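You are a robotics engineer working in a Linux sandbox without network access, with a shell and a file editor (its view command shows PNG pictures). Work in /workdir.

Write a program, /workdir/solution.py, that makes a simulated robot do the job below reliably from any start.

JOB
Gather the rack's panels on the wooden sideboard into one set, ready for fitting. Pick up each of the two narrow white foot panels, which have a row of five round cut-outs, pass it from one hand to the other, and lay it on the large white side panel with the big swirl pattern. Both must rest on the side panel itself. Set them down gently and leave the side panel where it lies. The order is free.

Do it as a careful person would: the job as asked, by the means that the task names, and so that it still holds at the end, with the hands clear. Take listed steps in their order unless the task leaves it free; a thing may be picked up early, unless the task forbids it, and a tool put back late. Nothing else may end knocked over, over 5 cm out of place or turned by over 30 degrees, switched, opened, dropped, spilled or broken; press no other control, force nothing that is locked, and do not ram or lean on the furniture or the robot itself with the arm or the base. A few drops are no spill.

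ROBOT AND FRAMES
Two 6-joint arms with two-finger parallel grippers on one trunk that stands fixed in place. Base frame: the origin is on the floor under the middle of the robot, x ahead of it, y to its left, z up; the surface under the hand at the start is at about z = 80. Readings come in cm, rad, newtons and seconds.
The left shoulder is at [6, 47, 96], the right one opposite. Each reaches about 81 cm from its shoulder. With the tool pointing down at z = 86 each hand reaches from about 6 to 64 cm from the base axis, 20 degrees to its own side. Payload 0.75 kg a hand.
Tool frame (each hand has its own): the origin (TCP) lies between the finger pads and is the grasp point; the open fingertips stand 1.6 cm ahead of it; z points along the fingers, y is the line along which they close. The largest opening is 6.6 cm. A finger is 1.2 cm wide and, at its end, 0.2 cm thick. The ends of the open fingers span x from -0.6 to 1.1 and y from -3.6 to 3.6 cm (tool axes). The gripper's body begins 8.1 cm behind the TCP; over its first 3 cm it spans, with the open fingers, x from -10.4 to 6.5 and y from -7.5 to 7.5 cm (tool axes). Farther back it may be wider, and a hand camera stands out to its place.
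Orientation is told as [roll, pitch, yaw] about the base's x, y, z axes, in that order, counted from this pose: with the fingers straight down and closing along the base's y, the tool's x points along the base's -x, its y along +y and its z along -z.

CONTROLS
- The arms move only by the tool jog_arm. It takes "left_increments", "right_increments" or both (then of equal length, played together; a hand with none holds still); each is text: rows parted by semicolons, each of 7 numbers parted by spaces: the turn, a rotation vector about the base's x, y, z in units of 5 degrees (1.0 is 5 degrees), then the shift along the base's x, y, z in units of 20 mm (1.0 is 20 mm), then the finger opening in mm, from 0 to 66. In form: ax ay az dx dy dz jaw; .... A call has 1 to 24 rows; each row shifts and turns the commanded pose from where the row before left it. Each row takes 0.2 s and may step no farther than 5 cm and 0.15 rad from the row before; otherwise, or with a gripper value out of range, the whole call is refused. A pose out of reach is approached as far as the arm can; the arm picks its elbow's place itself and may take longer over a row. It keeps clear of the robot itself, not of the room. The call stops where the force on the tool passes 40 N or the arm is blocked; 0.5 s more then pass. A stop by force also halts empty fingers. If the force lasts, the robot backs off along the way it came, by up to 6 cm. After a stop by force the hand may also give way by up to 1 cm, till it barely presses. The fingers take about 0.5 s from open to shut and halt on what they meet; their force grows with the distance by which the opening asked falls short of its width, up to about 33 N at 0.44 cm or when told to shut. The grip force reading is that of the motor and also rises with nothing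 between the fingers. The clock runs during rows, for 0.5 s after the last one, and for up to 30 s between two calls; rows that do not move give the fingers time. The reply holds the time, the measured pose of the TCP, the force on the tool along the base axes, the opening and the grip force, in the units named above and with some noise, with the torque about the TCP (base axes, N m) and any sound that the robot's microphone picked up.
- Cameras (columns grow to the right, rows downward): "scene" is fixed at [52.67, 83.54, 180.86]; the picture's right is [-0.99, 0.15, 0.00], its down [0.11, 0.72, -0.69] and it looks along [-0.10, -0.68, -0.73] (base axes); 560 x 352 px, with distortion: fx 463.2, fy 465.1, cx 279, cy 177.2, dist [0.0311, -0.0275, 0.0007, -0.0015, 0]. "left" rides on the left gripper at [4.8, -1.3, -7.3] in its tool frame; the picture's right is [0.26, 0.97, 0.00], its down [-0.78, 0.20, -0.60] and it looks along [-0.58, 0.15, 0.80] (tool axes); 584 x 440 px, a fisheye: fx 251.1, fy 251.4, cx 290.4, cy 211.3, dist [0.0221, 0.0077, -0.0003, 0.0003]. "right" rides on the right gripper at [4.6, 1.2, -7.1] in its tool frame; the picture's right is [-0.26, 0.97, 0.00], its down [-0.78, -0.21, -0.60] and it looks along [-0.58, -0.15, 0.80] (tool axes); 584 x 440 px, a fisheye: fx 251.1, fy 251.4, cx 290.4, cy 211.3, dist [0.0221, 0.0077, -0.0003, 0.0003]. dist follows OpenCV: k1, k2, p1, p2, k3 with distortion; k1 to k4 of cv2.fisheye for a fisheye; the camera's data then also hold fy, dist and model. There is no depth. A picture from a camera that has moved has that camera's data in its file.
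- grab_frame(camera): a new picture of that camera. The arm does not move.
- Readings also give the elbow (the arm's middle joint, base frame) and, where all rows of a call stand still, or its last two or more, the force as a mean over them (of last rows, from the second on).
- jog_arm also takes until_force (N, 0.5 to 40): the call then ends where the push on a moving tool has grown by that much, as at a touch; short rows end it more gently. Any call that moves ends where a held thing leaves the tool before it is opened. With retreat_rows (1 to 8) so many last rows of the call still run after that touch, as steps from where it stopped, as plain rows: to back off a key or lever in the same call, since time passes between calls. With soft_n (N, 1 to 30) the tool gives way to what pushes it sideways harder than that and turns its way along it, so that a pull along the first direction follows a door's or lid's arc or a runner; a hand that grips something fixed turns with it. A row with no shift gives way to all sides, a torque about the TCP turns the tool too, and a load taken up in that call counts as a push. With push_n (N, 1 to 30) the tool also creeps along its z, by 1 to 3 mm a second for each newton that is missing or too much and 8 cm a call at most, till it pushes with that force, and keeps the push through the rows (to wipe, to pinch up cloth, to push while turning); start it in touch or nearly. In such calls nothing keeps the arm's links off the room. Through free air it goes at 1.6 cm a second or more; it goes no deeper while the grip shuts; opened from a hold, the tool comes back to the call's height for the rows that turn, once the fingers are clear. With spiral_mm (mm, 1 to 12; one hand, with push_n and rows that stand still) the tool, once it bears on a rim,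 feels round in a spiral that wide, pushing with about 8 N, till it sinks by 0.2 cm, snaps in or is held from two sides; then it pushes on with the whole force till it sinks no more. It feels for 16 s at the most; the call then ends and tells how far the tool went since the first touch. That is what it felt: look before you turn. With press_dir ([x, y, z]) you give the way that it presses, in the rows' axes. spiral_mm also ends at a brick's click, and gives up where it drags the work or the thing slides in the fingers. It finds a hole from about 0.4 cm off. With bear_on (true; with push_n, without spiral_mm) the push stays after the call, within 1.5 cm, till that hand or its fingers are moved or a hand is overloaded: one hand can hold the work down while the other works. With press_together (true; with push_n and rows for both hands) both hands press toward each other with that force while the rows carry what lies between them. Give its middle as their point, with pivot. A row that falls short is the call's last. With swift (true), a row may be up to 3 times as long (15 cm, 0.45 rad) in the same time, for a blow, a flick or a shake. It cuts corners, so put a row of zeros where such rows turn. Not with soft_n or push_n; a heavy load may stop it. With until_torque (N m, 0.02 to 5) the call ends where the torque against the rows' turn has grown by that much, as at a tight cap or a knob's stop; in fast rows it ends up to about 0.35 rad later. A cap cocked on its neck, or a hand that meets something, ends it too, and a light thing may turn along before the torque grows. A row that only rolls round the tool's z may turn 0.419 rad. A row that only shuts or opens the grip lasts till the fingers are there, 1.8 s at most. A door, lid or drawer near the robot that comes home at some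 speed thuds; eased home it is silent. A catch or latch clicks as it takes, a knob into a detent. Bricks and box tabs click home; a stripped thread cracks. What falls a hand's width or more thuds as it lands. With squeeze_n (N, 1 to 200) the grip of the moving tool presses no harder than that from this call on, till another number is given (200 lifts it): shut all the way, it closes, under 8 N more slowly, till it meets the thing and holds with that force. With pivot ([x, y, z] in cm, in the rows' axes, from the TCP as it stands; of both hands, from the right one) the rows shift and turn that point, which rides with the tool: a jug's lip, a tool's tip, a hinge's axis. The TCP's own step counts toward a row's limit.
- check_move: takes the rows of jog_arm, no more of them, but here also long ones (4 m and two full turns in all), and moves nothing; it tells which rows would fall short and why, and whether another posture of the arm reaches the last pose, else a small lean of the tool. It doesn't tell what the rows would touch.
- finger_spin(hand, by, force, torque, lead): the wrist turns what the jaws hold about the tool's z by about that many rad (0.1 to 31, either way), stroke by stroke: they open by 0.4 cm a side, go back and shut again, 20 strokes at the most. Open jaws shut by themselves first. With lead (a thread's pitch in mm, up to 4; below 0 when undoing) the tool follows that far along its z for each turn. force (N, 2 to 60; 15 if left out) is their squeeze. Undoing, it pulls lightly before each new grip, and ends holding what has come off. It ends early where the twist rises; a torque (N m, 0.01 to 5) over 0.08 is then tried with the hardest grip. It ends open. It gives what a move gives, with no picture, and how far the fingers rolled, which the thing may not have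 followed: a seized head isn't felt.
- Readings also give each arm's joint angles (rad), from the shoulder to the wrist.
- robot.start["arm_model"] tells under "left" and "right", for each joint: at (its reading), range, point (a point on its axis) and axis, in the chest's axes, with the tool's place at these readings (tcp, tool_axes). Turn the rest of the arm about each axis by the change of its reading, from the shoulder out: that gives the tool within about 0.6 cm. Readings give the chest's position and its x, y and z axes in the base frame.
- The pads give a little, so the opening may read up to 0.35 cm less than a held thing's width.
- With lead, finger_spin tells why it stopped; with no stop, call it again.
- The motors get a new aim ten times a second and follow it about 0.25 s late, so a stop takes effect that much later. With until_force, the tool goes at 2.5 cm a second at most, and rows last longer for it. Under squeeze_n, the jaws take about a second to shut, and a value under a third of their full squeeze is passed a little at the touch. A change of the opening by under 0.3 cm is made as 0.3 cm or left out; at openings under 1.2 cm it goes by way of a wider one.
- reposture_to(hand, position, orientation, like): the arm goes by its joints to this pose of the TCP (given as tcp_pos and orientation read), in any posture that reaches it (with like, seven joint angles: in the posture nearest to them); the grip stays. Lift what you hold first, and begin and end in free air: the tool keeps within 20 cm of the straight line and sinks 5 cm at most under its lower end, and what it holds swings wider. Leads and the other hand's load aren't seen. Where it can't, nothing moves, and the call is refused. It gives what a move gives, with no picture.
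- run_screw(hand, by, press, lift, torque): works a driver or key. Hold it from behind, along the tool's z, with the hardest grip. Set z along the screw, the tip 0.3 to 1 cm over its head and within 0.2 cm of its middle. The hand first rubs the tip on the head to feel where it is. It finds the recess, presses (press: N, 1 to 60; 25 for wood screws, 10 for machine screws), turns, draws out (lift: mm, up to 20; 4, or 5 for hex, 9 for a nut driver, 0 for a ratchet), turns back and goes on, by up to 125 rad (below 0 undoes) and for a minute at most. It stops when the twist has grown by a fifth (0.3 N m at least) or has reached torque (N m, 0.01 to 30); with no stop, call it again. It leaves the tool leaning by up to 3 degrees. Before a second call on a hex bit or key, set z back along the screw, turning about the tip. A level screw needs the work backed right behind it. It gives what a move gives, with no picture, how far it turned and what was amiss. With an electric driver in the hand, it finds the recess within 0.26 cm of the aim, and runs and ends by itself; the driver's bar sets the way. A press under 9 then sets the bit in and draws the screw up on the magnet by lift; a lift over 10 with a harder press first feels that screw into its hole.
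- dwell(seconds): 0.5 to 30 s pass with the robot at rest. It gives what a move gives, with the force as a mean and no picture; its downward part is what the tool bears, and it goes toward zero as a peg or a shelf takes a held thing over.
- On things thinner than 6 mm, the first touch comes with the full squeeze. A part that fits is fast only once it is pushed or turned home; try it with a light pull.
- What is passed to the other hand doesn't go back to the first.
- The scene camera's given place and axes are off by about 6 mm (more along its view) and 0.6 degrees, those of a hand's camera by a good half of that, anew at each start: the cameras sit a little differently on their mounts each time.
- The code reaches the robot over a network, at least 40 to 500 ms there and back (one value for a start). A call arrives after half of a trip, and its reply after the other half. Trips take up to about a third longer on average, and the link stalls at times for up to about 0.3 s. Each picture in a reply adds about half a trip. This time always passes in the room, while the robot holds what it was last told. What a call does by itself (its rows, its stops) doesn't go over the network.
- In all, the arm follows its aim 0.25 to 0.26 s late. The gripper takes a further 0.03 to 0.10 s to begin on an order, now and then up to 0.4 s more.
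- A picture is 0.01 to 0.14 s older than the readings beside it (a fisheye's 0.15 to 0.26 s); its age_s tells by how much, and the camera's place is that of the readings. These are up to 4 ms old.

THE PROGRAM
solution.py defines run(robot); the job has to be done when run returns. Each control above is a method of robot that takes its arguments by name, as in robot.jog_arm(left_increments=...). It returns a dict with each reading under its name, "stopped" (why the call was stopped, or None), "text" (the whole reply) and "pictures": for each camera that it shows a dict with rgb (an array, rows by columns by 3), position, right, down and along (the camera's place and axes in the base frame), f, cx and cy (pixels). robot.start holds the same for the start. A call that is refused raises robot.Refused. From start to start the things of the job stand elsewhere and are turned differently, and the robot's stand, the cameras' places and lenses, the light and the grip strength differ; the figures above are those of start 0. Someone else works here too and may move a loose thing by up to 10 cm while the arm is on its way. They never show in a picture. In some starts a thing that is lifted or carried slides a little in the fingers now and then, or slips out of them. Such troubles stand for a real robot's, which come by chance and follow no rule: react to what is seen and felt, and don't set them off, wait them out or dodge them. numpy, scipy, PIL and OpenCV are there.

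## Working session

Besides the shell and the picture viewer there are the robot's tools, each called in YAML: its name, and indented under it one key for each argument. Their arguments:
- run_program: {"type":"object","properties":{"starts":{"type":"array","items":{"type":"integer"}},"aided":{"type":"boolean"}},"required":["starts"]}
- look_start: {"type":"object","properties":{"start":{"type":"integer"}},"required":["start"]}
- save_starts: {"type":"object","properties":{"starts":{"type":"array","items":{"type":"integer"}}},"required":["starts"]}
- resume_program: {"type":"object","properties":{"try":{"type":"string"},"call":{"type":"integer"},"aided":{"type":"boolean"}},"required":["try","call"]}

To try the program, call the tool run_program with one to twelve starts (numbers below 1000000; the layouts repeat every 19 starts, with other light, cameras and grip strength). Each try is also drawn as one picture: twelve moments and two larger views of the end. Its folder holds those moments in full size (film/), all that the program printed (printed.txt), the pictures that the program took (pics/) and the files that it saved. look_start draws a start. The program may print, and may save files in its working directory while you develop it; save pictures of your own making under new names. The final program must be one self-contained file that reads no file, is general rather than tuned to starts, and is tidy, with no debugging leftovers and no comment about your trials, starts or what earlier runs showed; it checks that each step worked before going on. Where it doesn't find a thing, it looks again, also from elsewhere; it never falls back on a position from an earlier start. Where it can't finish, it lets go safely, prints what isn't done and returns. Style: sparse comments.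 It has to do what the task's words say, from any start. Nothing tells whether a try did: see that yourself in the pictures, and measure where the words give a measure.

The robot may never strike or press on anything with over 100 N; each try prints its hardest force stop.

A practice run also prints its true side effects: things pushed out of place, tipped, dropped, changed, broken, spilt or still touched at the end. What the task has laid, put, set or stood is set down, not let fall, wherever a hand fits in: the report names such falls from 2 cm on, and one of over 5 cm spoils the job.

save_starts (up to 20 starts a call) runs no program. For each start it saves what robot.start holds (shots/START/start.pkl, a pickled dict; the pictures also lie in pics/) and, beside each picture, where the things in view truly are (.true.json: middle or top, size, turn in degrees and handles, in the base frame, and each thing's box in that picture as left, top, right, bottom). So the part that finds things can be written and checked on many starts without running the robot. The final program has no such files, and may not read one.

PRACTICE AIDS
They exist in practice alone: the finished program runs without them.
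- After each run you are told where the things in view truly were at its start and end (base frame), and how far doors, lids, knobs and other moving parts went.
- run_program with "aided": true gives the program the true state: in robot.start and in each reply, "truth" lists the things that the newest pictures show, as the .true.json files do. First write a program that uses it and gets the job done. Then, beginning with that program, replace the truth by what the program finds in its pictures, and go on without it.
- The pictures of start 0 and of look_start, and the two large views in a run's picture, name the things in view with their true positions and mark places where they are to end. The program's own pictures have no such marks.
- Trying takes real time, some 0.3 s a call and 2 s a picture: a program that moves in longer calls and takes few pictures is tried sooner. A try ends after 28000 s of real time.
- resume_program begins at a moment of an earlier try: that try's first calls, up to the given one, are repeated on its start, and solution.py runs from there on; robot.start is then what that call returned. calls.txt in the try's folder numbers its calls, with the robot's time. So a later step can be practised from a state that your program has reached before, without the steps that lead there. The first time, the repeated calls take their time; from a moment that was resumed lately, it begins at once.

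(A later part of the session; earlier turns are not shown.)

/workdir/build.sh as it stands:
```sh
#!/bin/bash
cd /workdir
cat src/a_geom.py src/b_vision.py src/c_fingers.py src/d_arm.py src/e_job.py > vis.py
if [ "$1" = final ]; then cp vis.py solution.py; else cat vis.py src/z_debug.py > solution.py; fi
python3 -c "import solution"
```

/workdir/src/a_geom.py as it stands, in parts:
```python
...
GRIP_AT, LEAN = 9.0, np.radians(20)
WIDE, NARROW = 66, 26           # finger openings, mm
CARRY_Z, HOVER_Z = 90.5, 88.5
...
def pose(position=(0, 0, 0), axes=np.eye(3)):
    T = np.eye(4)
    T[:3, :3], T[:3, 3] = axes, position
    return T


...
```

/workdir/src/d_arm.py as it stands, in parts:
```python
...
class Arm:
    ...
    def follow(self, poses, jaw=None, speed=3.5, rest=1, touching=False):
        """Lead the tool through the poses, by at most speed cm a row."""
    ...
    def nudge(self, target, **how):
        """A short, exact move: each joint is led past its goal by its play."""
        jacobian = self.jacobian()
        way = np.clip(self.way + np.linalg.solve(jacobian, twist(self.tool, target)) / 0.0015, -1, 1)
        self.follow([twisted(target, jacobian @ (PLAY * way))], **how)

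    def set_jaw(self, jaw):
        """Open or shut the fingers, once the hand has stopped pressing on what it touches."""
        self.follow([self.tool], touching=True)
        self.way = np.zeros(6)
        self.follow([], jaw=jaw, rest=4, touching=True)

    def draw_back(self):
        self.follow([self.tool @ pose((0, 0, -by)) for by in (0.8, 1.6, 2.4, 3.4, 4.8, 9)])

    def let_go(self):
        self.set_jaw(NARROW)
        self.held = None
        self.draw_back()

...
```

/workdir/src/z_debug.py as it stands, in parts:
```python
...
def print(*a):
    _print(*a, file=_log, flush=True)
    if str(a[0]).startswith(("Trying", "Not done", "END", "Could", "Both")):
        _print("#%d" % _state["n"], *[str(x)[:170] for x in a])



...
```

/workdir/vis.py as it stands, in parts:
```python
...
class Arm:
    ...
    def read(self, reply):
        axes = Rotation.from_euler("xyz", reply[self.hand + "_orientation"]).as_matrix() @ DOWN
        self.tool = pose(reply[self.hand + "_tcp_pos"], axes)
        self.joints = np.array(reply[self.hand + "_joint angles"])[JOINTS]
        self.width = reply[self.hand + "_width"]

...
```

run_program:
  starts: [3,5,6,7,8,9,12,18]
  aided: true

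```text
start 3: the program ran to its end; ended at 192 s after 106 calls; force stops 0; side effects: none; picture: runs/010_start3/film.png
truly, at the start (base frame, cm): white foot panel middle [53.0, 25.5, 81.4], turned 90.0 degrees; white side panel middle [53.0, 0.0, 81.5], turned 180.0 degrees; white foot panel middle [47.3, -33.1, 81.5], turned -123.0 degrees; tape measure middle [65.0, 43.0, 83.3], turned 180.0 degrees; blue liner cloth middle [53.0, -33.9, 80.1], its own corners [[66.2, -58.6, 80.1], [65.8, -10.7, 80.1], [40.1, -9.7, 80.1], [40.5, -57.6, 80.1]], 100% lying open
truly, at the end (base frame, cm): white foot panel middle [53.3, -7.6, 83.6], turned -92.0 degrees; white side panel middle [53.0, 0.0, 81.5], turned 180.0 degrees; white foot panel middle [53.1, 8.2, 83.6], turned 90.0 degrees; blue liner cloth middle [53.0, -33.8, 80.1], its own corners [[66.2, -58.6, 80.1], [65.8, -10.7, 80.1], [40.1, -9.7, 80.1], [40.4, -57.4, 80.1]], 100% lying open; tape measure middle [65.0, 43.0, 83.3], turned 180.0 degrees; desk lamp plug middle [73.8, -59.0, 93.0], turned -90.0 degrees; top sideboard drawer middle [47.4, -20.0, 63.1], slid to 0.0 (shut 0.0, open 28.8); desk lamp cord middle [71.0, -68.7, 81.7]; desk lamp middle [54.0, -76.0, 102.8], turned -120.0 degrees
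truly, parts that move: top sideboard drawer slides from 0 (shut) to 288 (open) mm: 0 at the start, 0 to 0 on the way, 0 at the end; left sideboard door turns from 0 (shut) to 108 (open) degrees: 0 at the start, 0 to 0 on the way, 0 at the end
#106 Both foot panels lie on the side panel.
#106 END t 192.1 calls 106

start 5: the program ran to its end; ended at 184 s after 102 calls; force stops 0; side effects: none; picture: runs/010_start5/film.png
truly, at the start (base frame, cm): white foot panel middle [48.0, 25.5, 81.4], turned 90.0 degrees; white side panel middle [48.0, 0.0, 81.5], turned 180.0 degrees; white foot panel middle [43.0, -29.4, 81.5], turned 76.0 degrees; blue liner cloth middle [48.0, -33.9, 80.1], its own corners [[61.2, -58.7, 80.1], [60.8, -10.7, 80.1], [35.1, -9.7, 80.1], [35.4, -57.6, 80.1]], 100% lying open; top sideboard drawer middle [42.4, -20.0, 63.1], slid to 0.0 (shut 0.0, open 28.8)
truly, at the end (base frame, cm): white foot panel middle [48.5, -7.6, 83.7], turned -92.0 degrees; white side panel middle [48.0, 0.0, 81.5], turned 180.0 degrees; white foot panel middle [48.4, 7.7, 83.6], turned -92.0 degrees; blue liner cloth middle [48.0, -33.9, 80.1], its own corners [[61.2, -58.7, 80.1], [60.8, -10.7, 80.1], [35.1, -9.6, 80.1], [35.4, -57.6, 80.1]], 100% lying open; tape measure middle [60.0, 43.0, 83.3], turned 180.0 degrees; desk lamp plug middle [68.8, -59.0, 93.0], turned -90.0 degrees; top sideboard drawer middle [42.4, -20.0, 63.1], slid to 0.0 (shut 0.0, open 28.8); desk lamp cord middle [66.0, -68.7, 81.7]; desk lamp middle [49.0, -76.0, 102.8], turned -120.0 degrees
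truly, parts that move: top sideboard drawer slides from 0 (shut) to 288 (open) mm: 0 at the start, 0 to 0 on the way, 0 at the end; left sideboard door turns from 0 (shut) to 108 (open) degrees: 0 at the start, 0 to 0 on the way, 0 at the end
#102 Both foot panels lie on the side panel.
#102 END t 183.8 calls 102

start 6: the program ran to its end; ended at 217 s after 104 calls; force stops 0; side effects: none; picture: runs/010_start6/film.png
truly, at the start (base frame, cm): white foot panel middle [44.6, 30.2, 81.4], turned 88.0 degrees; white side panel middle [48.0, 5.0, 81.5], turned -180.0 degrees; white foot panel middle [41.5, -25.5, 81.5], turned 78.0 degrees; blue liner cloth middle [48.0, -28.9, 80.1], its own corners [[61.2, -53.7, 80.1], [60.8, -5.7, 80.1], [35.1, -4.7, 80.1], [35.4, -52.6, 80.1]], 100% lying open; tape measure middle [60.0, 48.0, 83.3], turned 180.0 degrees
truly, at the end (base frame, cm): white foot panel middle [48.4, -2.1, 83.6], turned -92.0 degrees; white side panel middle [48.0, 5.0, 81.5], turned 180.0 degrees; white foot panel middle [48.6, 12.7, 83.6], turned -91.0 degrees; blue liner cloth middle [48.0, -28.9, 80.1], its own corners [[61.2, -53.7, 80.1], [60.9, -5.7, 80.1], [35.1, -4.6, 80.1], [35.4, -52.6, 80.1]], 100% lying open; tape measure middle [60.0, 48.0, 83.3], turned 180.0 degrees; top sideboard drawer middle [42.4, -15.0, 63.1], slid to 0.0 (shut 0.0, open 28.8); desk lamp cord middle [66.0, -63.7, 81.7]; desk lamp middle [49.0, -71.0, 102.8], turned -120.0 degrees
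truly, parts that move: top sideboard drawer slides from 0 (shut) to 288 (open) mm: 0 at the start, 0 to 0 on the way, 0 at the end; left sideboard door turns from 0 (shut) to 108 (open) degrees: 0 at the start, 0 to 0 on the way, 0 at the end
#104 Both foot panels lie on the side panel.
#104 END t 216.4 calls 104

start 7: the program ran to its end; ended at 197 s after 102 calls; force stops 0; side effects: none; picture: runs/010_start7/film.png
truly, at the start (base frame, cm): white foot panel middle [49.5, 30.8, 81.4], turned -87.0 degrees; white side panel middle [48.0, 5.0, 81.5], turned -180.0 degrees; white foot panel middle [43.3, -30.5, 81.5], turned 80.0 degrees; blue liner cloth middle [48.0, -28.8, 80.1], its own corners [[61.2, -53.7, 80.1], [60.9, -5.6, 80.1], [35.1, -4.6, 80.1], [35.5, -52.6, 80.1]], 100% lying open; top sideboard drawer middle [42.4, -15.0, 63.1], slid to 0.0 (shut 0.0, open 28.8)
truly, at the end (base frame, cm): white foot panel middle [48.2, -1.2, 83.7], turned 89.0 degrees; white side panel middle [48.0, 5.0, 81.5], turned -180.0 degrees; white foot panel middle [48.2, 12.8, 83.6], turned -90.0 degrees; blue liner cloth middle [48.0, -28.8, 80.1], its own corners [[61.1, -53.6, 80.1], [60.9, -5.6, 80.1], [35.1, -4.6, 80.1], [35.4, -52.4, 80.1]], 100% lying open; tape measure middle [60.0, 48.1, 83.3], turned -180.0 degrees; desk lamp plug middle [68.8, -54.0, 93.0], turned -90.0 degrees; top sideboard drawer middle [42.4, -15.0, 63.1], slid to 0.0 (shut 0.0, open 28.8); desk lamp middle [49.0, -71.0, 102.8], turned -120.0 degrees; desk lamp cord middle [66.0, -63.6, 81.7]
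truly, parts that move: top sideboard drawer slides from 0 (shut) to 288 (open) mm: 0 at the start, 0 to 0 on the way, 0 at the end; left sideboard door turns from 0 (shut) to 108 (open) degrees: 0 at the start, 0 to 0 on the way, 0 at the end
#102 Both foot panels lie on the side panel.
#102 END t 196.5 calls 102

start 8: the program ran to its end; ended at 175 s after 102 calls; force stops 0; side effects: none; picture: runs/010_start8/film.png
truly, at the start (base frame, cm): white foot panel middle [52.1, 30.5, 81.4], turned 90.0 degrees; white side panel middle [48.0, 0.0, 81.5], turned -180.0 degrees; white foot panel middle [49.4, -29.7, 81.6], turned 89.0 degrees; blue liner cloth middle [48.0, -33.9, 80.1], its own corners [[61.2, -58.7, 80.1], [60.8, -10.7, 80.1], [35.1, -9.7, 80.1], [35.4, -57.6, 80.1]], 100% lying open; tape measure middle [60.0, 43.0, 83.3], turned 180.0 degrees
truly, at the end (base frame, cm): white foot panel middle [48.3, -7.4, 83.7], turned -92.0 degrees; white side panel middle [48.0, 0.0, 81.5], turned -180.0 degrees; white foot panel middle [48.3, 7.3, 83.6], turned -91.0 degrees; blue liner cloth middle [48.0, -33.8, 80.1], its own corners [[61.1, -58.7, 80.1], [60.9, -10.6, 80.1], [35.1, -9.6, 80.1], [35.4, -57.5, 80.1]], 100% lying open; tape measure middle [60.0, 43.0, 83.3], turned 180.0 degrees; desk lamp plug middle [68.8, -59.0, 93.0], turned -90.0 degrees; top sideboard drawer middle [42.4, -20.0, 63.1], slid to 0.0 (shut 0.0, open 28.8); desk lamp cord middle [66.0, -68.7, 81.7]; desk lamp middle [49.0, -76.0, 102.8], turned -120.0 degrees
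truly, parts that move: top sideboard drawer slides from 0 (shut) to 288 (open) mm: 0 at the start, 0 to 0 on the way, 0 at the end; left sideboard door turns from 0 (shut) to 108 (open) degrees: 0 at the start, 0 to 0 on the way, 0 at the end; middle sideboard drawer slides from 0 (shut) to 288 (open) mm: 0 at the start, 0 to 0 on the way, 0 at the end
#102 Both foot panels lie on the side panel.
#102 END t 174.5 calls 102

start 9: the program ran to its end; ended at 191 s after 101 calls; force stops 0; side effects: none; picture: runs/010_start9/film.png
truly, at the start (base frame, cm): white foot panel middle [49.1, 29.7, 81.4], turned -91.0 degrees; white side panel middle [53.0, 0.0, 81.5], turned -180.0 degrees; white foot panel middle [46.4, -39.5, 81.5], turned -51.0 degrees; blue liner cloth middle [53.0, -33.8, 80.1], its own corners [[66.2, -58.7, 80.1], [65.9, -10.7, 80.1], [40.2, -9.5, 80.1], [40.5, -57.6, 80.1]], 100% lying open; top sideboard drawer middle [47.4, -20.0, 63.1], slid to 0.0 (shut 0.0, open 28.8)
truly, at the end (base frame, cm): white foot panel middle [53.3, -6.1, 83.7], turned 88.0 degrees; white side panel middle [52.9, 0.1, 81.5], turned -180.0 degrees; white foot panel middle [53.0, 9.0, 83.6], turned 89.0 degrees; blue liner cloth middle [53.0, -33.8, 80.1], its own corners [[66.2, -58.7, 80.1], [65.9, -10.7, 80.1], [40.2, -9.6, 80.1], [40.4, -57.5, 80.1]], 100% lying open; tape measure middle [65.0, 43.1, 83.3], turned -180.0 degrees; desk lamp plug middle [73.8, -59.0, 93.0], turned -90.0 degrees; top sideboard drawer middle [47.4, -20.0, 63.1], slid to 0.0 (shut 0.0, open 28.8); desk lamp cord middle [71.0, -68.6, 81.7]; desk lamp middle [54.0, -76.0, 102.8], turned -120.0 degrees
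truly, parts that move: top sideboard drawer slides from 0 (shut) to 288 (open) mm: 0 at the start, 0 to 0 on the way, 0 at the end; left sideboard door turns from 0 (shut) to 108 (open) degrees: 0 at the start, 0 to 0 on the way, 0 at the end; desk lamp switch slides from 0 (shut) to 2 (open) mm: -0 at the start, -0 to -0 on the way, -0 at the end; right sideboard door turns from 0 (shut) to 108 (open) degrees: 0 at the start, 0 to 0 on the way, 0 at the end
#101 Both foot panels lie on the side panel.
#101 END t 190.9 calls 101

start 12: the program ran to its end; ended at 216 s after 103 calls; force stops 0; side effects: none; picture: runs/010_start12/film.png
truly, at the start (base frame, cm): white foot panel middle [53.0, 25.5, 81.4], turned 90.0 degrees; white side panel middle [53.0, 0.0, 81.5], turned -180.0 degrees; white foot panel middle [58.2, -36.9, 81.5], turned 146.0 degrees; blue liner cloth middle [53.0, -33.9, 80.1], its own corners [[66.2, -58.7, 80.1], [65.8, -10.7, 80.1], [40.1, -9.7, 80.1], [40.4, -57.6, 80.1]], 100% lying open; top sideboard drawer middle [47.4, -20.0, 63.1], slid to 0.0 (shut 0.0, open 28.8); tape measure middle [65.0, 43.0, 83.3], turned 180.0 degrees
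truly, at the end (base frame, cm): white foot panel middle [53.2, -7.2, 83.6], turned -92.0 degrees; white side panel middle [53.0, 0.0, 81.5], turned 180.0 degrees; white foot panel middle [53.1, 7.3, 83.6], turned -91.0 degrees; blue liner cloth middle [53.0, -33.9, 80.1], its own corners [[66.2, -58.7, 80.1], [65.8, -10.7, 80.1], [40.1, -9.6, 80.1], [40.4, -57.6, 80.1]], 100% lying open; tape measure middle [65.0, 43.0, 83.3], turned 180.0 degrees; desk lamp plug middle [73.8, -59.0, 93.0], turned -90.0 degrees; top sideboard drawer middle [47.4, -20.0, 63.1], slid to 0.0 (shut 0.0, open 28.8); desk lamp cord middle [71.0, -68.7, 81.7]; desk lamp middle [54.0, -76.0, 102.8], turned -120.0 degrees
truly, parts that move: top sideboard drawer slides from 0 (shut) to 288 (open) mm: 0 at the start, 0 to 0 on the way, 0 at the end; left sideboard door turns from 0 (shut) to 108 (open) degrees: 0 at the start, 0 to 0 on the way, 0 at the end; desk lamp switch slides from 0 (shut) to 2 (open) mm: -0 at the start, -0 to -0 on the way, -0 at the end
#103 Both foot panels lie on the side panel.
#103 END t 216.1 calls 103

start 18: the program ran to its end; ended at 177 s after 101 calls; force stops 0; side effects: none; picture: runs/010_start18/film.png
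truly, at the start (base frame, cm): white foot panel middle [41.7, 36.7, 81.4], turned -162.0 degrees; white side panel middle [48.0, 0.0, 81.5], turned -180.0 degrees; white foot panel middle [51.7, -33.4, 81.5], turned -108.0 degrees; blue liner cloth middle [48.0, -33.8, 80.1], its own corners [[61.2, -58.7, 80.1], [60.8, -10.6, 80.1], [35.1, -9.6, 80.1], [35.5, -57.6, 80.1]], 100% lying open; tape measure middle [60.0, 43.1, 83.3], turned -180.0 degrees; top sideboard drawer middle [42.4, -20.0, 63.1], slid to 0.0 (shut 0.0, open 28.8)
truly, at the end (base frame, cm): white foot panel middle [48.4, -6.8, 83.7], turned 90.0 degrees; white side panel middle [48.1, 0.2, 81.5], turned -180.0 degrees; white foot panel middle [48.5, 8.1, 83.6], turned 89.0 degrees; blue liner cloth middle [48.0, -33.8, 80.1], its own corners [[61.2, -58.6, 80.1], [60.8, -10.6, 80.1], [35.1, -9.6, 80.1], [35.5, -57.5, 80.1]], 100% lying open; tape measure middle [60.0, 43.1, 83.3], turned -180.0 degrees; desk lamp plug middle [68.8, -59.0, 93.0], turned -90.0 degrees; top sideboard drawer middle [42.4, -20.0, 63.1], slid to 0.0 (shut 0.0, open 28.8)
truly, parts that move: top sideboard drawer slides from 0 (shut) to 288 (open) mm: 0 at the start, 0 to 0 on the way, 0 at the end
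#101 Both foot panels lie on the side panel.
#101 END t 177.3 calls 101
```

```bash
cd /workdir && cat > summ.py <<'EOF'
import sys,re,glob,ast,numpy as np
np.set_printoptions(suppress=True,precision=1,linewidth=200)
for d in sorted(glob.glob('/workdir/runs/%s*'%sys.argv[1]),key=lambda x:int(x.split('start')[1])):
    L=open(d+'/log.txt').read().splitlines(); out=[]; phase=None; last=None; rel=None; F=None; grips=[]; lays=[]; qs=[]; jumps=[]; truth=None; widths=[]; n=0; hold=False
    for i,l in enumerate(L):
        if l.startswith('=='):
            p=l.split()[1]
            if p=='inspect' and phase=='lay': lays.append('F%s %s>'%(F,rel))
            if p in('take','lay','inspect','find_foot','carry'): phase='lay' if (p=='carry' and phase=='lay') else p
            sub=p
        m=re.search(r'#(\d+) t\S+ \w rows\d+ -> .* F(\[.*\]) w(\S+) g(\d+)',l)
        if m:
            n=int(m[1]); f=np.array(ast.literal_eval(m[2])); hold=float(m[3])<0.6
            if hold: widths.append(float(m[3]))
        if 'nudge' in l and phase=='lay': F=int(f[2])
        m=re.search(r'off_grip (\[[^\]]*\])',l)
        if m and sub=='check_grip': o=np.array(m[1][1:-1].split(),float); grips.append(o)
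        m=re.search(r'REL \[(\S+) (\S+) (\S+) \| r(\S+) p(\S+) y(\S+)\]',l)
        if m:
            rel='(%.1f %.1f z%.1f y%.0f)'%tuple(float(m[k]) for k in (1,2,3,6))
            if phase=='inspect' and lays and lays[-1].endswith('>'): lays[-1]+=rel
        if 'TRUTH' in l:
            t=ast.literal_eval(l.split('TRUTH')[1].strip())
            if truth and len(t)==len(truth) and phase in('find_foot','take') and not hold:
                for a,b in zip(t,truth):
                    if np.linalg.norm(np.array(a[1])-b[1])>1.5 and a[1][2]<85 and b[1][2]<85: jumps.append((n,b,a))
            truth=t
    g=np.array(grips)
    print(d.split('/')[-1],'grip min',g.min(0),'max',g.max(0),'w',min(widths),max(widths),' '.join(lays),jumps or '')
EOF
python3 summ.py 010; python3 summ.py 009; grep -h "TEXT" runs/010*/log.txt | cut -c1-200 | sort | uniq -c | sort -rn | head
```

```text
010_start3 grip min [-0.  -0.1  0.2] max [0.2 0.  0.4] w 0.2 0.21 F10 (0.4 -7.5 z2.4 y0)>(0.0 -7.3 z2.6 y-2) F5 (-0.0 7.7 z2.1 y-0)>(-0.1 7.9 z2.1 y1) 
010_start5 grip min [-0.  -0.1  0.2] max [0.3 0.1 0.4] w 0.22 0.23 F9 (0.3 -7.5 z2.2 y-0)>(0.3 -7.4 z2.4 y-3) F13 (0.3 7.8 z2.5 y-0)>(0.2 8.3 z2.1 y-1) 
010_start6 grip min [ 0.1 -0.   0.2] max [0.4 0.  0.5] w 0.21 0.21 F7 (0.3 -7.4 z2.3 y-0)>(0.3 -6.9 z2.3 y-2) F14 (0.3 7.8 z2.6 y-0)>(0.3 8.4 z2.4 y-0) 
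010_start7 grip min [-0.3 -0.1  0.2] max [0.2 0.  0.4] w 0.22 0.22 F9 (0.0 -7.4 z2.4 y1)>(0.0 -6.9 z2.8 y-2) F12 (0.1 8.1 z2.3 y0)>(0.1 8.4 z2.0 y0) 
010_start8 grip min [-0.2 -0.   0.2] max [0.3 0.  0.4] w 0.19 0.22 F11 (0.2 -7.5 z2.3 y0)>(0.2 -7.2 z2.5 y-2) F13 (0.1 7.7 z2.5 y-0)>(0.1 8.1 z2.9 y-0) 
010_start9 grip min [-0.5 -0.   0.2] max [-0.   0.   0.3] w 0.2 0.21 F11 (0.2 -7.5 z2.1 y1)>(0.2 -6.8 z2.4 y-2) F9 (-0.1 8.4 z2.3 y-0)>(-0.1 8.5 z2.3 y0) 
010_start12 grip min [-0.1 -0.   0.2] max [0.3 0.  0.4] w 0.22 0.22 F9 (0.1 -7.5 z2.2 y0)>(0.1 -7.0 z2.4 y-2) F10 (-0.1 7.8 z2.2 y-1)>(-0.1 8.0 z2.2 y0) 
010_start18 grip min [-0.1 -0.1  0.2] max [0.1 0.  0.3] w 0.19 0.22 F13 (0.2 -7.7 z2.4 y-0)>(0.0 -7.5 z2.8 y-0) F12 (0.2 7.4 z2.4 y-0)>(0.3 7.7 z2.0 y0) 
009_start1 grip min [-0.2 -0.   0.2] max [0.5 0.1 0.6] w 0.23 0.23 F17 (0.1 -7.0 z2.7 y0)>(0.3 -7.3 z2.5 y2) F11 (0.1 7.6 z2.4 y0)>(0.3 8.0 z2.2 y-0) F9 (0.2 -7.2 z2.4 y0)>(7.8 -3.1 z2.4 y70) F9 (0.1 -7.4 z2.4 y0)>(0.1 -7.0 z1.9 y-1) 
009_start2 grip min [ 0.  -0.   0.2] max [0.1 0.1 0.4] w 0.21 0.21 F18 (0.5 -7.2 z2.4 y1)>(0.6 -7.1 z2.4 y-0) F10 (0.3 7.6 z2.4 y0)>(0.2 7.6 z2.5 y1) 
009_start4 grip min [-0.  -0.1  0.2] max [0.2 0.  0.4] w 0.22 0.22 F8 (0.2 -7.6 z2.3 y0)>(0.2 -7.0 z2.4 y-3) F12 (0.2 8.4 z2.3 y-1)>(0.1 8.4 z2.3 y0) 
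009_start13 grip min [-0.4 -0.   0.2] max [0.3 0.1 0.3] w 0.22 0.22 F17 (0.1 -7.5 z2.6 y0)>(-0.1 -7.7 z2.5 y-1) F10 (0.1 7.2 z2.4 y-0)>(0.2 7.5 z1.7 y0) F13 (-0.0 7.3 z2.4 y-0)>(0.1 7.8 z1.9 y-1) 
```

```bash
cd /workdir && python3 - <<'EOF'
s=open('src/a_geom.py').read()
s=s.replace("WIDE, NARROW = 66, 26           # finger openings, mm","WIDE, NARROW, AJAR = 66, 26, 14  # finger openings, mm")
open('src/a_geom.py','w').write(s)
s=open('src/d_arm.py').read()
s=s.replace('''        self.follow([self.tool @ pose((0, 0, -by)) for by in (0.8, 1.6, 2.4, 3.4, 4.8, 9)])
''','''        self.nudge(self.tool @ pose((0, 0, -1.3)), speed=0.6)
        self.follow([self.tool @ pose((0, 0, -by)) for by in (1.2, 3, 8)], jaw=NARROW)
''')
s=s.replace('''        self.set_jaw(NARROW)
        self.held = None''','''        self.set_jaw(max(self.jaw, AJAR))
        self.held = None''')
open('src/d_arm.py','w').write(s)
EOF
./build.sh; rm -f log.txt
```

```text
(no output)
```

run_program:
  starts: [29,30,33,34,35,36,38,21,23,32]
  aided: true

```text
start 29: the program ran to its end; ended at 179 s after 106 calls; force stops 0; side effects: none; picture: runs/011_start29/film.png
truly, at the start (base frame, cm): white foot panel middle [51.7, 35.5, 81.4], turned 88.0 degrees; white side panel middle [48.0, 5.0, 81.5], turned -180.0 degrees; white foot panel middle [45.8, -36.2, 81.6], turned 80.0 degrees; blue liner cloth middle [48.0, -28.8, 80.1], its own corners [[61.2, -53.6, 80.1], [60.8, -5.6, 80.1], [35.1, -4.6, 80.1], [35.5, -52.6, 80.1]], 100% lying open; top sideboard drawer middle [42.4, -15.0, 63.1], slid to 0.0 (shut 0.0, open 28.8); tape measure middle [60.0, 48.1, 83.3], turned -180.0 degrees
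truly, at the end (base frame, cm): white foot panel middle [48.5, -2.2, 83.6], turned -90.0 degrees; white side panel middle [48.2, 5.2, 81.5], turned -180.0 degrees; white foot panel middle [48.7, 12.1, 83.6], turned -91.0 degrees; blue liner cloth middle [48.0, -28.8, 80.1], its own corners [[61.2, -53.6, 80.1], [60.8, -5.6, 80.1], [35.1, -4.6, 80.1], [35.5, -52.5, 80.1]], 100% lying open; tape measure middle [60.0, 48.1, 83.3], turned -180.0 degrees; desk lamp plug middle [68.8, -54.0, 93.0], turned -90.0 degrees; top sideboard drawer middle [42.4, -15.0, 63.1], slid to 0.0 (shut 0.0, open 28.8); desk lamp cord middle [66.0, -63.6, 81.7]; desk lamp middle [49.0, -71.0, 102.8], turned -120.0 degrees
truly, parts that move: top sideboard drawer slides from 0 (shut) to 288 (open) mm: 0 at the start, 0 to 0 on the way, 0 at the end; left sideboard door turns from 0 (shut) to 108 (open) degrees: 0 at the start, 0 to 0 on the way, 0 at the end; desk lamp switch slides from 0 (shut) to 2 (open) mm: -0 at the start, -0 to -0 on the way, -0 at the end
#106 Both foot panels lie on the side panel.
#106 END t 178.7 calls 106

start 30: the program ran to its end; ended at 202 s after 105 calls; force stops 0; side effects: none; picture: runs/011_start30/film.png
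truly, at the start (base frame, cm): white foot panel middle [48.0, 35.5, 81.4], turned 90.0 degrees; white side panel middle [48.0, 10.0, 81.5], turned -180.0 degrees; white foot panel middle [50.3, -28.8, 81.5], turned 125.0 degrees; blue liner cloth middle [48.0, -23.8, 80.1], its own corners [[61.2, -48.7, 80.1], [60.9, -0.7, 80.1], [35.2, 0.4, 80.1], [35.5, -47.6, 80.1]], 100% lying open; top sideboard drawer middle [42.4, -10.0, 63.1], slid to 0.0 (shut 0.0, open 28.8)
truly, at the end (base frame, cm): white foot panel middle [48.3, 2.3, 83.7], turned -92.0 degrees; white side panel middle [48.0, 10.0, 81.5], turned -180.0 degrees; white foot panel middle [48.5, 17.2, 83.6], turned -91.0 degrees; blue liner cloth middle [48.0, -23.8, 80.1], its own corners [[61.2, -48.7, 80.1], [60.9, -0.7, 80.1], [35.2, 0.4, 80.1], [35.5, -47.6, 80.1]], 100% lying open; tape measure middle [60.0, 53.1, 83.3], turned -180.0 degrees; desk lamp plug middle [68.8, -49.0, 93.0], turned -90.0 degrees; top sideboard drawer middle [42.4, -10.0, 63.1], slid to 0.0 (shut 0.0, open 28.8); desk lamp cord middle [66.0, -58.6, 81.7]; desk lamp middle [49.0, -66.0, 102.8], turned -120.0 degrees
truly, parts that move: top sideboard drawer slides from 0 (shut) to 288 (open) mm: 0 at the start, 0 to 0 on the way, 0 at the end; left sideboard door turns from 0 (shut) to 108 (open) degrees: 0 at the start, 0 to 0 on the way, 0 at the end
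#105 Both foot panels lie on the side panel.
#105 END t 201.4 calls 105

start 33: the program ran to its end; ended at 181 s after 106 calls; force stops 0; side effects: none; picture: runs/011_start33/film.png
truly, at the start (base frame, cm): white foot panel middle [48.0, 35.5, 81.4], turned 90.0 degrees; white side panel middle [48.0, 10.0, 81.5], turned -180.0 degrees; white foot panel middle [50.0, -21.5, 81.6], turned -97.0 degrees; blue liner cloth middle [48.0, -23.9, 80.1], its own corners [[61.2, -48.7, 80.1], [60.8, -0.7, 80.1], [35.1, 0.3, 80.1], [35.4, -47.6, 80.1]], 100% lying open; top sideboard drawer middle [42.4, -10.0, 63.1], slid to 0.0 (shut 0.0, open 28.8); tape measure middle [60.0, 53.0, 83.3], turned 180.0 degrees
truly, at the end (base frame, cm): white foot panel middle [48.4, 2.7, 83.6], turned -88.0 degrees; white side panel middle [48.3, 10.4, 81.5], turned -180.0 degrees; white foot panel middle [48.8, 18.2, 83.6], turned 89.0 degrees; blue liner cloth middle [48.0, -23.8, 80.1], its own corners [[61.1, -48.6, 80.1], [60.9, -0.7, 80.1], [35.1, 0.4, 80.1], [35.4, -47.5, 80.1]], 100% lying open; tape measure middle [60.0, 53.0, 83.3], turned 180.0 degrees; desk lamp plug middle [68.8, -49.0, 93.0], turned -90.0 degrees; top sideboard drawer middle [42.4, -10.0, 63.1], slid to 0.0 (shut 0.0, open 28.8); desk lamp cord middle [66.0, -58.7, 81.7]; desk lamp middle [49.0, -66.0, 102.8], turned -120.0 degrees
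truly, parts that move: top sideboard drawer slides from 0 (shut) to 288 (open) mm: 0 at the start, 0 to 0 on the way, 0 at the end; left sideboard door turns from 0 (shut) to 108 (open) degrees: 0 at the start, 0 to 0 on the way, 0 at the end
#106 Both foot panels lie on the side panel.
#106 END t 181.3 calls 106

start 34: the program ran to its end; ended at 182 s after 104 calls; force stops 0; side effects: none; picture: runs/011_start34/film.png
truly, at the start (base frame, cm): white foot panel middle [51.8, 33.7, 81.4], turned 76.0 degrees; white side panel middle [53.0, 5.0, 81.5], turned -180.0 degrees; white foot panel middle [53.5, -36.5, 81.6], turned 102.0 degrees; blue liner cloth middle [53.0, -28.8, 80.1], its own corners [[66.2, -53.7, 80.1], [65.8, -5.6, 80.1], [40.1, -4.6, 80.1], [40.5, -52.6, 80.1]], 100% lying open; top sideboard drawer middle [47.4, -15.0, 63.1], slid to 0.0 (shut 0.0, open 28.8)
truly, at the end (base frame, cm): white foot panel middle [53.2, -2.6, 83.7], turned -91.0 degrees; white side panel middle [53.0, 5.0, 81.5], turned -180.0 degrees; white foot panel middle [53.4, 11.9, 83.6], turned -91.0 degrees; blue liner cloth middle [53.0, -28.8, 80.1], its own corners [[66.2, -53.7, 80.1], [65.9, -5.6, 80.1], [40.1, -4.6, 80.1], [40.5, -52.6, 80.1]], 100% lying open; tape measure middle [65.0, 48.1, 83.3], turned -180.0 degrees; desk lamp plug middle [73.8, -54.0, 93.0], turned -90.0 degrees; top sideboard drawer middle [47.4, -15.0, 63.1], slid to 0.0 (shut 0.0, open 28.8); desk lamp cord middle [71.0, -63.6, 81.7]; desk lamp middle [54.0, -71.0, 102.8], turned -120.0 degrees
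truly, parts that move: top sideboard drawer slides from 0 (shut) to 288 (open) mm: 0 at the start, 0 to 0 on the way, 0 at the end; left sideboard door turns from 0 (shut) to 108 (open) degrees: 0 at the start, 0 to 0 on the way, 0 at the end; desk lamp switch slides from 0 (shut) to 2 (open) mm: -0 at the start, -0 to -0 on the way, -0 at the end; right sideboard door turns from 0 (shut) to 108 (open) degrees: 0 at the start, 0 to 0 on the way, 0 at the end
#104 Both foot panels lie on the side panel.
#104 END t 181.6 calls 104

start 35: the program ran to its end; ended at 182 s after 105 calls; force stops 0; side effects: none; picture: runs/011_start35/film.png
truly, at the start (base frame, cm): white foot panel middle [48.0, 25.5, 81.4], turned 90.0 degrees; white side panel middle [48.0, 0.0, 81.5], turned 180.0 degrees; white foot panel middle [45.5, -33.3, 81.6], turned 107.0 degrees; blue liner cloth middle [48.0, -33.9, 80.1], its own corners [[61.2, -58.7, 80.1], [60.8, -10.7, 80.1], [35.1, -9.6, 80.1], [35.4, -57.6, 80.1]], 100% lying open; top sideboard drawer middle [42.4, -20.0, 63.1], slid to 0.0 (shut 0.0, open 28.8)
truly, at the end (base frame, cm): white foot panel middle [48.1, -7.9, 83.7], turned -91.0 degrees; white side panel middle [48.0, 0.0, 81.5], turned 180.0 degrees; white foot panel middle [48.3, 7.1, 83.6], turned -91.0 degrees; blue liner cloth middle [47.9, -33.7, 80.1], its own corners [[60.8, -58.5, 80.1], [60.9, -10.7, 80.1], [35.1, -9.6, 80.1], [35.1, -57.0, 80.1]], 100% lying open; tape measure middle [60.0, 43.0, 83.3], turned 180.0 degrees; desk lamp plug middle [68.8, -59.0, 93.0], turned -90.0 degrees; top sideboard drawer middle [42.4, -20.0, 63.1], slid to 0.0 (shut 0.0, open 28.8); desk lamp cord middle [66.0, -68.7, 81.7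]; desk lamp middle [49.0, -76.0, 102.8], turned -120.0 degrees
truly, parts that move: top sideboard drawer slides from 0 (shut) to 288 (open) mm: 0 at the start, 0 to 0 on the way, 0 at the end; left sideboard door turns from 0 (shut) to 108 (open) degrees: 0 at the start, 0 to 0 on the way, 0 at the end
#105 Both foot panels lie on the side panel.
#105 END t 181.7 calls 105

start 36: the program ran to its end; ended at 228 s after 108 calls; force stops 0; side effects: none; picture: runs/011_start36/film.png
truly, at the start (base frame, cm): white foot panel middle [45.7, 39.4, 81.4], turned -91.0 degrees; white side panel middle [48.0, 10.0, 81.5], turned -180.0 degrees; white foot panel middle [45.3, -23.9, 81.5], turned 51.0 degrees; blue liner cloth middle [48.0, -23.8, 80.1], its own corners [[61.2, -48.6, 80.1], [60.8, -0.6, 80.1], [35.1, 0.4, 80.1], [35.5, -47.6, 80.1]], 100% lying open; top sideboard drawer middle [42.4, -10.0, 63.1], slid to 0.0 (shut 0.0, open 28.8); tape measure middle [60.0, 53.0, 83.3], turned 180.0 degrees
truly, at the end (base frame, cm): white foot panel middle [48.3, 3.4, 83.7], turned 89.0 degrees; white side panel middle [48.0, 10.0, 81.5], turned -180.0 degrees; white foot panel middle [48.3, 17.4, 83.6], turned -92.0 degrees; blue liner cloth middle [48.0, -23.8, 80.1], its own corners [[61.2, -48.7, 80.1], [60.8, -0.6, 80.1], [35.1, 0.4, 80.1], [35.5, -47.6, 80.1]], 100% lying open; tape measure middle [60.0, 53.0, 83.3], turned 180.0 degrees; desk lamp plug middle [68.8, -49.0, 93.0], turned -90.0 degrees; top sideboard drawer middle [42.4, -10.0, 63.1], slid to 0.0 (shut 0.0, open 28.8); desk lamp cord middle [66.0, -58.7, 81.7]; desk lamp middle [49.0, -66.0, 102.8], turned -120.0 degrees
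truly, parts that move: top sideboard drawer slides from 0 (shut) to 288 (open) mm: 0 at the start, 0 to 0 on the way, 0 at the end; left sideboard door turns from 0 (shut) to 108 (open) degrees: 0 at the start, 0 to 0 on the way, 0 at the end
#108 Both foot panels lie on the side panel.
#108 END t 227.8 calls 108

start 38: the program ran to its end; ended at 205 s after 105 calls; force stops 0; side effects: none; picture: runs/011_start38/film.png
truly, at the start (base frame, cm): white foot panel middle [48.0, 30.5, 81.4], turned 90.0 degrees; white side panel middle [48.0, 5.0, 81.5], turned -180.0 degrees; white foot panel middle [53.8, -35.5, 81.5], turned 141.0 degrees; blue liner cloth middle [48.0, -28.8, 80.1], its own corners [[61.2, -53.7, 80.1], [60.8, -5.6, 80.1], [35.1, -4.6, 80.1], [35.5, -52.6, 80.1]], 100% lying open; top sideboard drawer middle [42.4, -15.0, 63.1], slid to 0.0 (shut 0.0, open 28.8)
truly, at the end (base frame, cm): white foot panel middle [48.0, -2.8, 83.7], turned -91.0 degrees; white side panel middle [47.9, 4.9, 81.5], turned 180.0 degrees; white foot panel middle [48.4, 12.0, 83.6], turned -91.0 degrees; blue liner cloth middle [48.0, -28.8, 80.1], its own corners [[61.1, -53.7, 80.1], [60.8, -5.6, 80.1], [35.1, -4.6, 80.1], [35.4, -52.5, 80.1]], 100% lying open; tape measure middle [60.0, 48.1, 83.3], turned -180.0 degrees; desk lamp plug middle [68.8, -54.0, 93.0], turned -90.0 degrees; top sideboard drawer middle [42.4, -15.0, 63.1], slid to 0.0 (shut 0.0, open 28.8); desk lamp cord middle [66.0, -63.6, 81.7]; desk lamp middle [49.0, -71.0, 102.8], turned -120.0 degrees
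truly, parts that move: top sideboard drawer slides from 0 (shut) to 288 (open) mm: 0 at the start, 0 to 0 on the way, 0 at the end; left sideboard door turns from 0 (shut) to 108 (open) degrees: 0 at the start, 0 to 0 on the way, 0 at the end
#105 Both foot panels lie on the side panel.
#105 END t 205.1 calls 105

start 21: the program ran to its end; ended at 185 s after 107 calls; force stops 0; side effects: none; picture: runs/011_start21/film.png
truly, at the start (base frame, cm): white foot panel middle [48.0, 25.5, 81.4], turned 90.0 degrees; white side panel middle [48.0, 0.0, 81.5], turned -180.0 degrees; white foot panel middle [52.0, -44.8, 81.5], turned -65.0 degrees; blue liner cloth middle [48.0, -33.9, 80.1], its own corners [[61.2, -58.7, 80.1], [60.8, -10.7, 80.1], [35.1, -9.7, 80.1], [35.5, -57.6, 80.1]], 100% lying open; top sideboard drawer middle [42.4, -20.0, 63.1], slid to 0.0 (shut 0.0, open 28.8); desk lamp plug middle [68.8, -59.0, 93.0], turned -90.0 degrees
truly, at the end (base frame, cm): white foot panel middle [48.1, -7.7, 83.7], turned -92.0 degrees; white side panel middle [48.0, -0.1, 81.5], turned -180.0 degrees; white foot panel middle [48.5, 8.2, 83.6], turned 90.0 degrees; blue liner cloth middle [48.0, -33.9, 80.1], its own corners [[61.2, -58.7, 80.1], [60.9, -10.7, 80.1], [35.1, -9.6, 80.1], [35.4, -57.6, 80.1]], 100% lying open; tape measure middle [60.0, 43.0, 83.3], turned 180.0 degrees; desk lamp plug middle [68.8, -59.0, 93.0], turned -90.0 degrees; top sideboard drawer middle [42.4, -20.0, 63.1], slid to 0.0 (shut 0.0, open 28.8); desk lamp cord middle [66.0, -68.7, 81.7]; desk lamp middle [49.0, -76.0, 102.8], turned -120.0 degrees
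truly, parts that move: top sideboard drawer slides from 0 (shut) to 288 (open) mm: 0 at the start, 0 to 0 on the way, 0 at the end; left sideboard door turns from 0 (shut) to 108 (open) degrees: 0 at the start, 0 to 0 on the way, 0 at the end; desk lamp switch slides from 0 (shut) to 2 (open) mm: -0 at the start, -0 to -0 on the way, -0 at the end; right sideboard door turns from 0 (shut) to 108 (open) degrees: 0 at the start, 0 to 0 on the way, 0 at the end
#107 Both foot panels lie on the side panel.
#107 END t 185.0 calls 107

start 23: the program ran to its end; ended at 197 s after 108 calls; force stops 0; side effects: none; picture: runs/011_start23/film.png
truly, at the start (base frame, cm): white foot panel middle [54.2, 33.0, 81.4], turned 93.0 degrees; white side panel middle [53.0, 5.0, 81.5], turned -180.0 degrees; white foot panel middle [47.7, -34.8, 81.5], turned 27.0 degrees; blue liner cloth middle [53.0, -28.8, 80.1], its own corners [[66.2, -53.7, 80.1], [65.8, -5.6, 80.1], [40.1, -4.6, 80.1], [40.5, -52.6, 80.1]], 100% lying open; top sideboard drawer middle [47.4, -15.0, 63.1], slid to 0.0 (shut 0.0, open 28.8)
truly, at the end (base frame, cm): white foot panel middle [53.4, -3.0, 83.7], turned -91.0 degrees; white side panel middle [53.0, 5.0, 81.5], turned -180.0 degrees; white foot panel middle [53.1, 12.1, 83.6], turned -91.0 degrees; blue liner cloth middle [53.0, -28.8, 80.1], its own corners [[66.2, -53.6, 80.1], [65.8, -5.6, 80.1], [40.1, -4.6, 80.1], [40.5, -52.6, 80.1]], 100% lying open; tape measure middle [65.0, 48.1, 83.3], turned -180.0 degrees; desk lamp plug middle [73.8, -54.0, 93.0], turned -90.0 degrees; top sideboard drawer middle [47.4, -15.0, 63.1], slid to 0.0 (shut 0.0, open 28.8); desk lamp cord middle [71.0, -63.6,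 81.7]; desk lamp middle [54.0, -71.0, 102.8], turned -120.0 degrees
truly, parts that move: top sideboard drawer slides from 0 (shut) to 288 (open) mm: 0 at the start, 0 to 0 on the way, 0 at the end; left sideboard door turns from 0 (shut) to 108 (open) degrees: 0 at the start, 0 to 0 on the way, 0 at the end
#108 Both foot panels lie on the side panel.
#108 END t 196.7 calls 108

start 32: the program ran to its end; ended at 420 s after 256 calls; force stops 0; side effects: none; picture: runs/011_start32/film.png
truly, at the start (base frame, cm): white foot panel middle [45.2, 33.7, 81.4], turned 82.0 degrees; white side panel middle [48.0, 5.0, 81.5], turned -180.0 degrees; white foot panel middle [37.9, -34.9, 81.5], turned 24.0 degrees; blue liner cloth middle [48.0, -28.8, 80.1], its own corners [[61.2, -53.7, 80.1], [60.8, -5.6, 80.1], [35.1, -4.7, 80.1], [35.5, -52.6, 80.1]], 100% lying open; top sideboard drawer middle [42.4, -15.0, 63.1], slid to 0.0 (shut 0.0, open 28.8)
truly, at the end (base frame, cm): white foot panel middle [42.9, 0.5, 83.3], turned -2.0 degrees; white side panel middle [48.0, 4.9, 81.5], turned -180.0 degrees; white foot panel middle [37.9, -34.9, 81.5], turned 24.0 degrees; blue liner cloth middle [48.0, -28.8, 80.1], its own corners [[61.2, -53.7, 80.1], [60.8, -5.6, 80.1], [35.1, -4.6, 80.1], [35.5, -52.6, 80.1]], 100% lying open; desk lamp plug middle [68.8, -54.0, 93.0], turned -90.0 degrees; desk lamp cord middle [66.0, -63.6, 81.7]; desk lamp middle [49.0, -71.0, 102.8], turned -120.0 degrees
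truly, parts that move: top sideboard drawer slides from 0 (shut) to 288 (open) mm: 0 at the start, 0 to 0 on the way, 0 at the end; left sideboard door turns from 0 (shut) to 108 (open) degrees: 0 at the start, 0 to 0 on the way, 0 at the end
#21 Trying again: the foot panel is no longer there
#56 Trying again: the foot panel is no longer there
#106 Trying again: the fingers did not get down to the rim
#117 Trying again: the foot panel is no longer there
#128 Trying again: the foot panel is no longer there
#139 Trying again: the foot panel is no longer there
#189 Trying again: the fingers did not get down to the rim
#239 Trying again: the fingers did not get down to the rim
#256 Not done (too many tries): 2 of the 2 foot panels still to be laid.
#256 END t 420.0 calls 256
```

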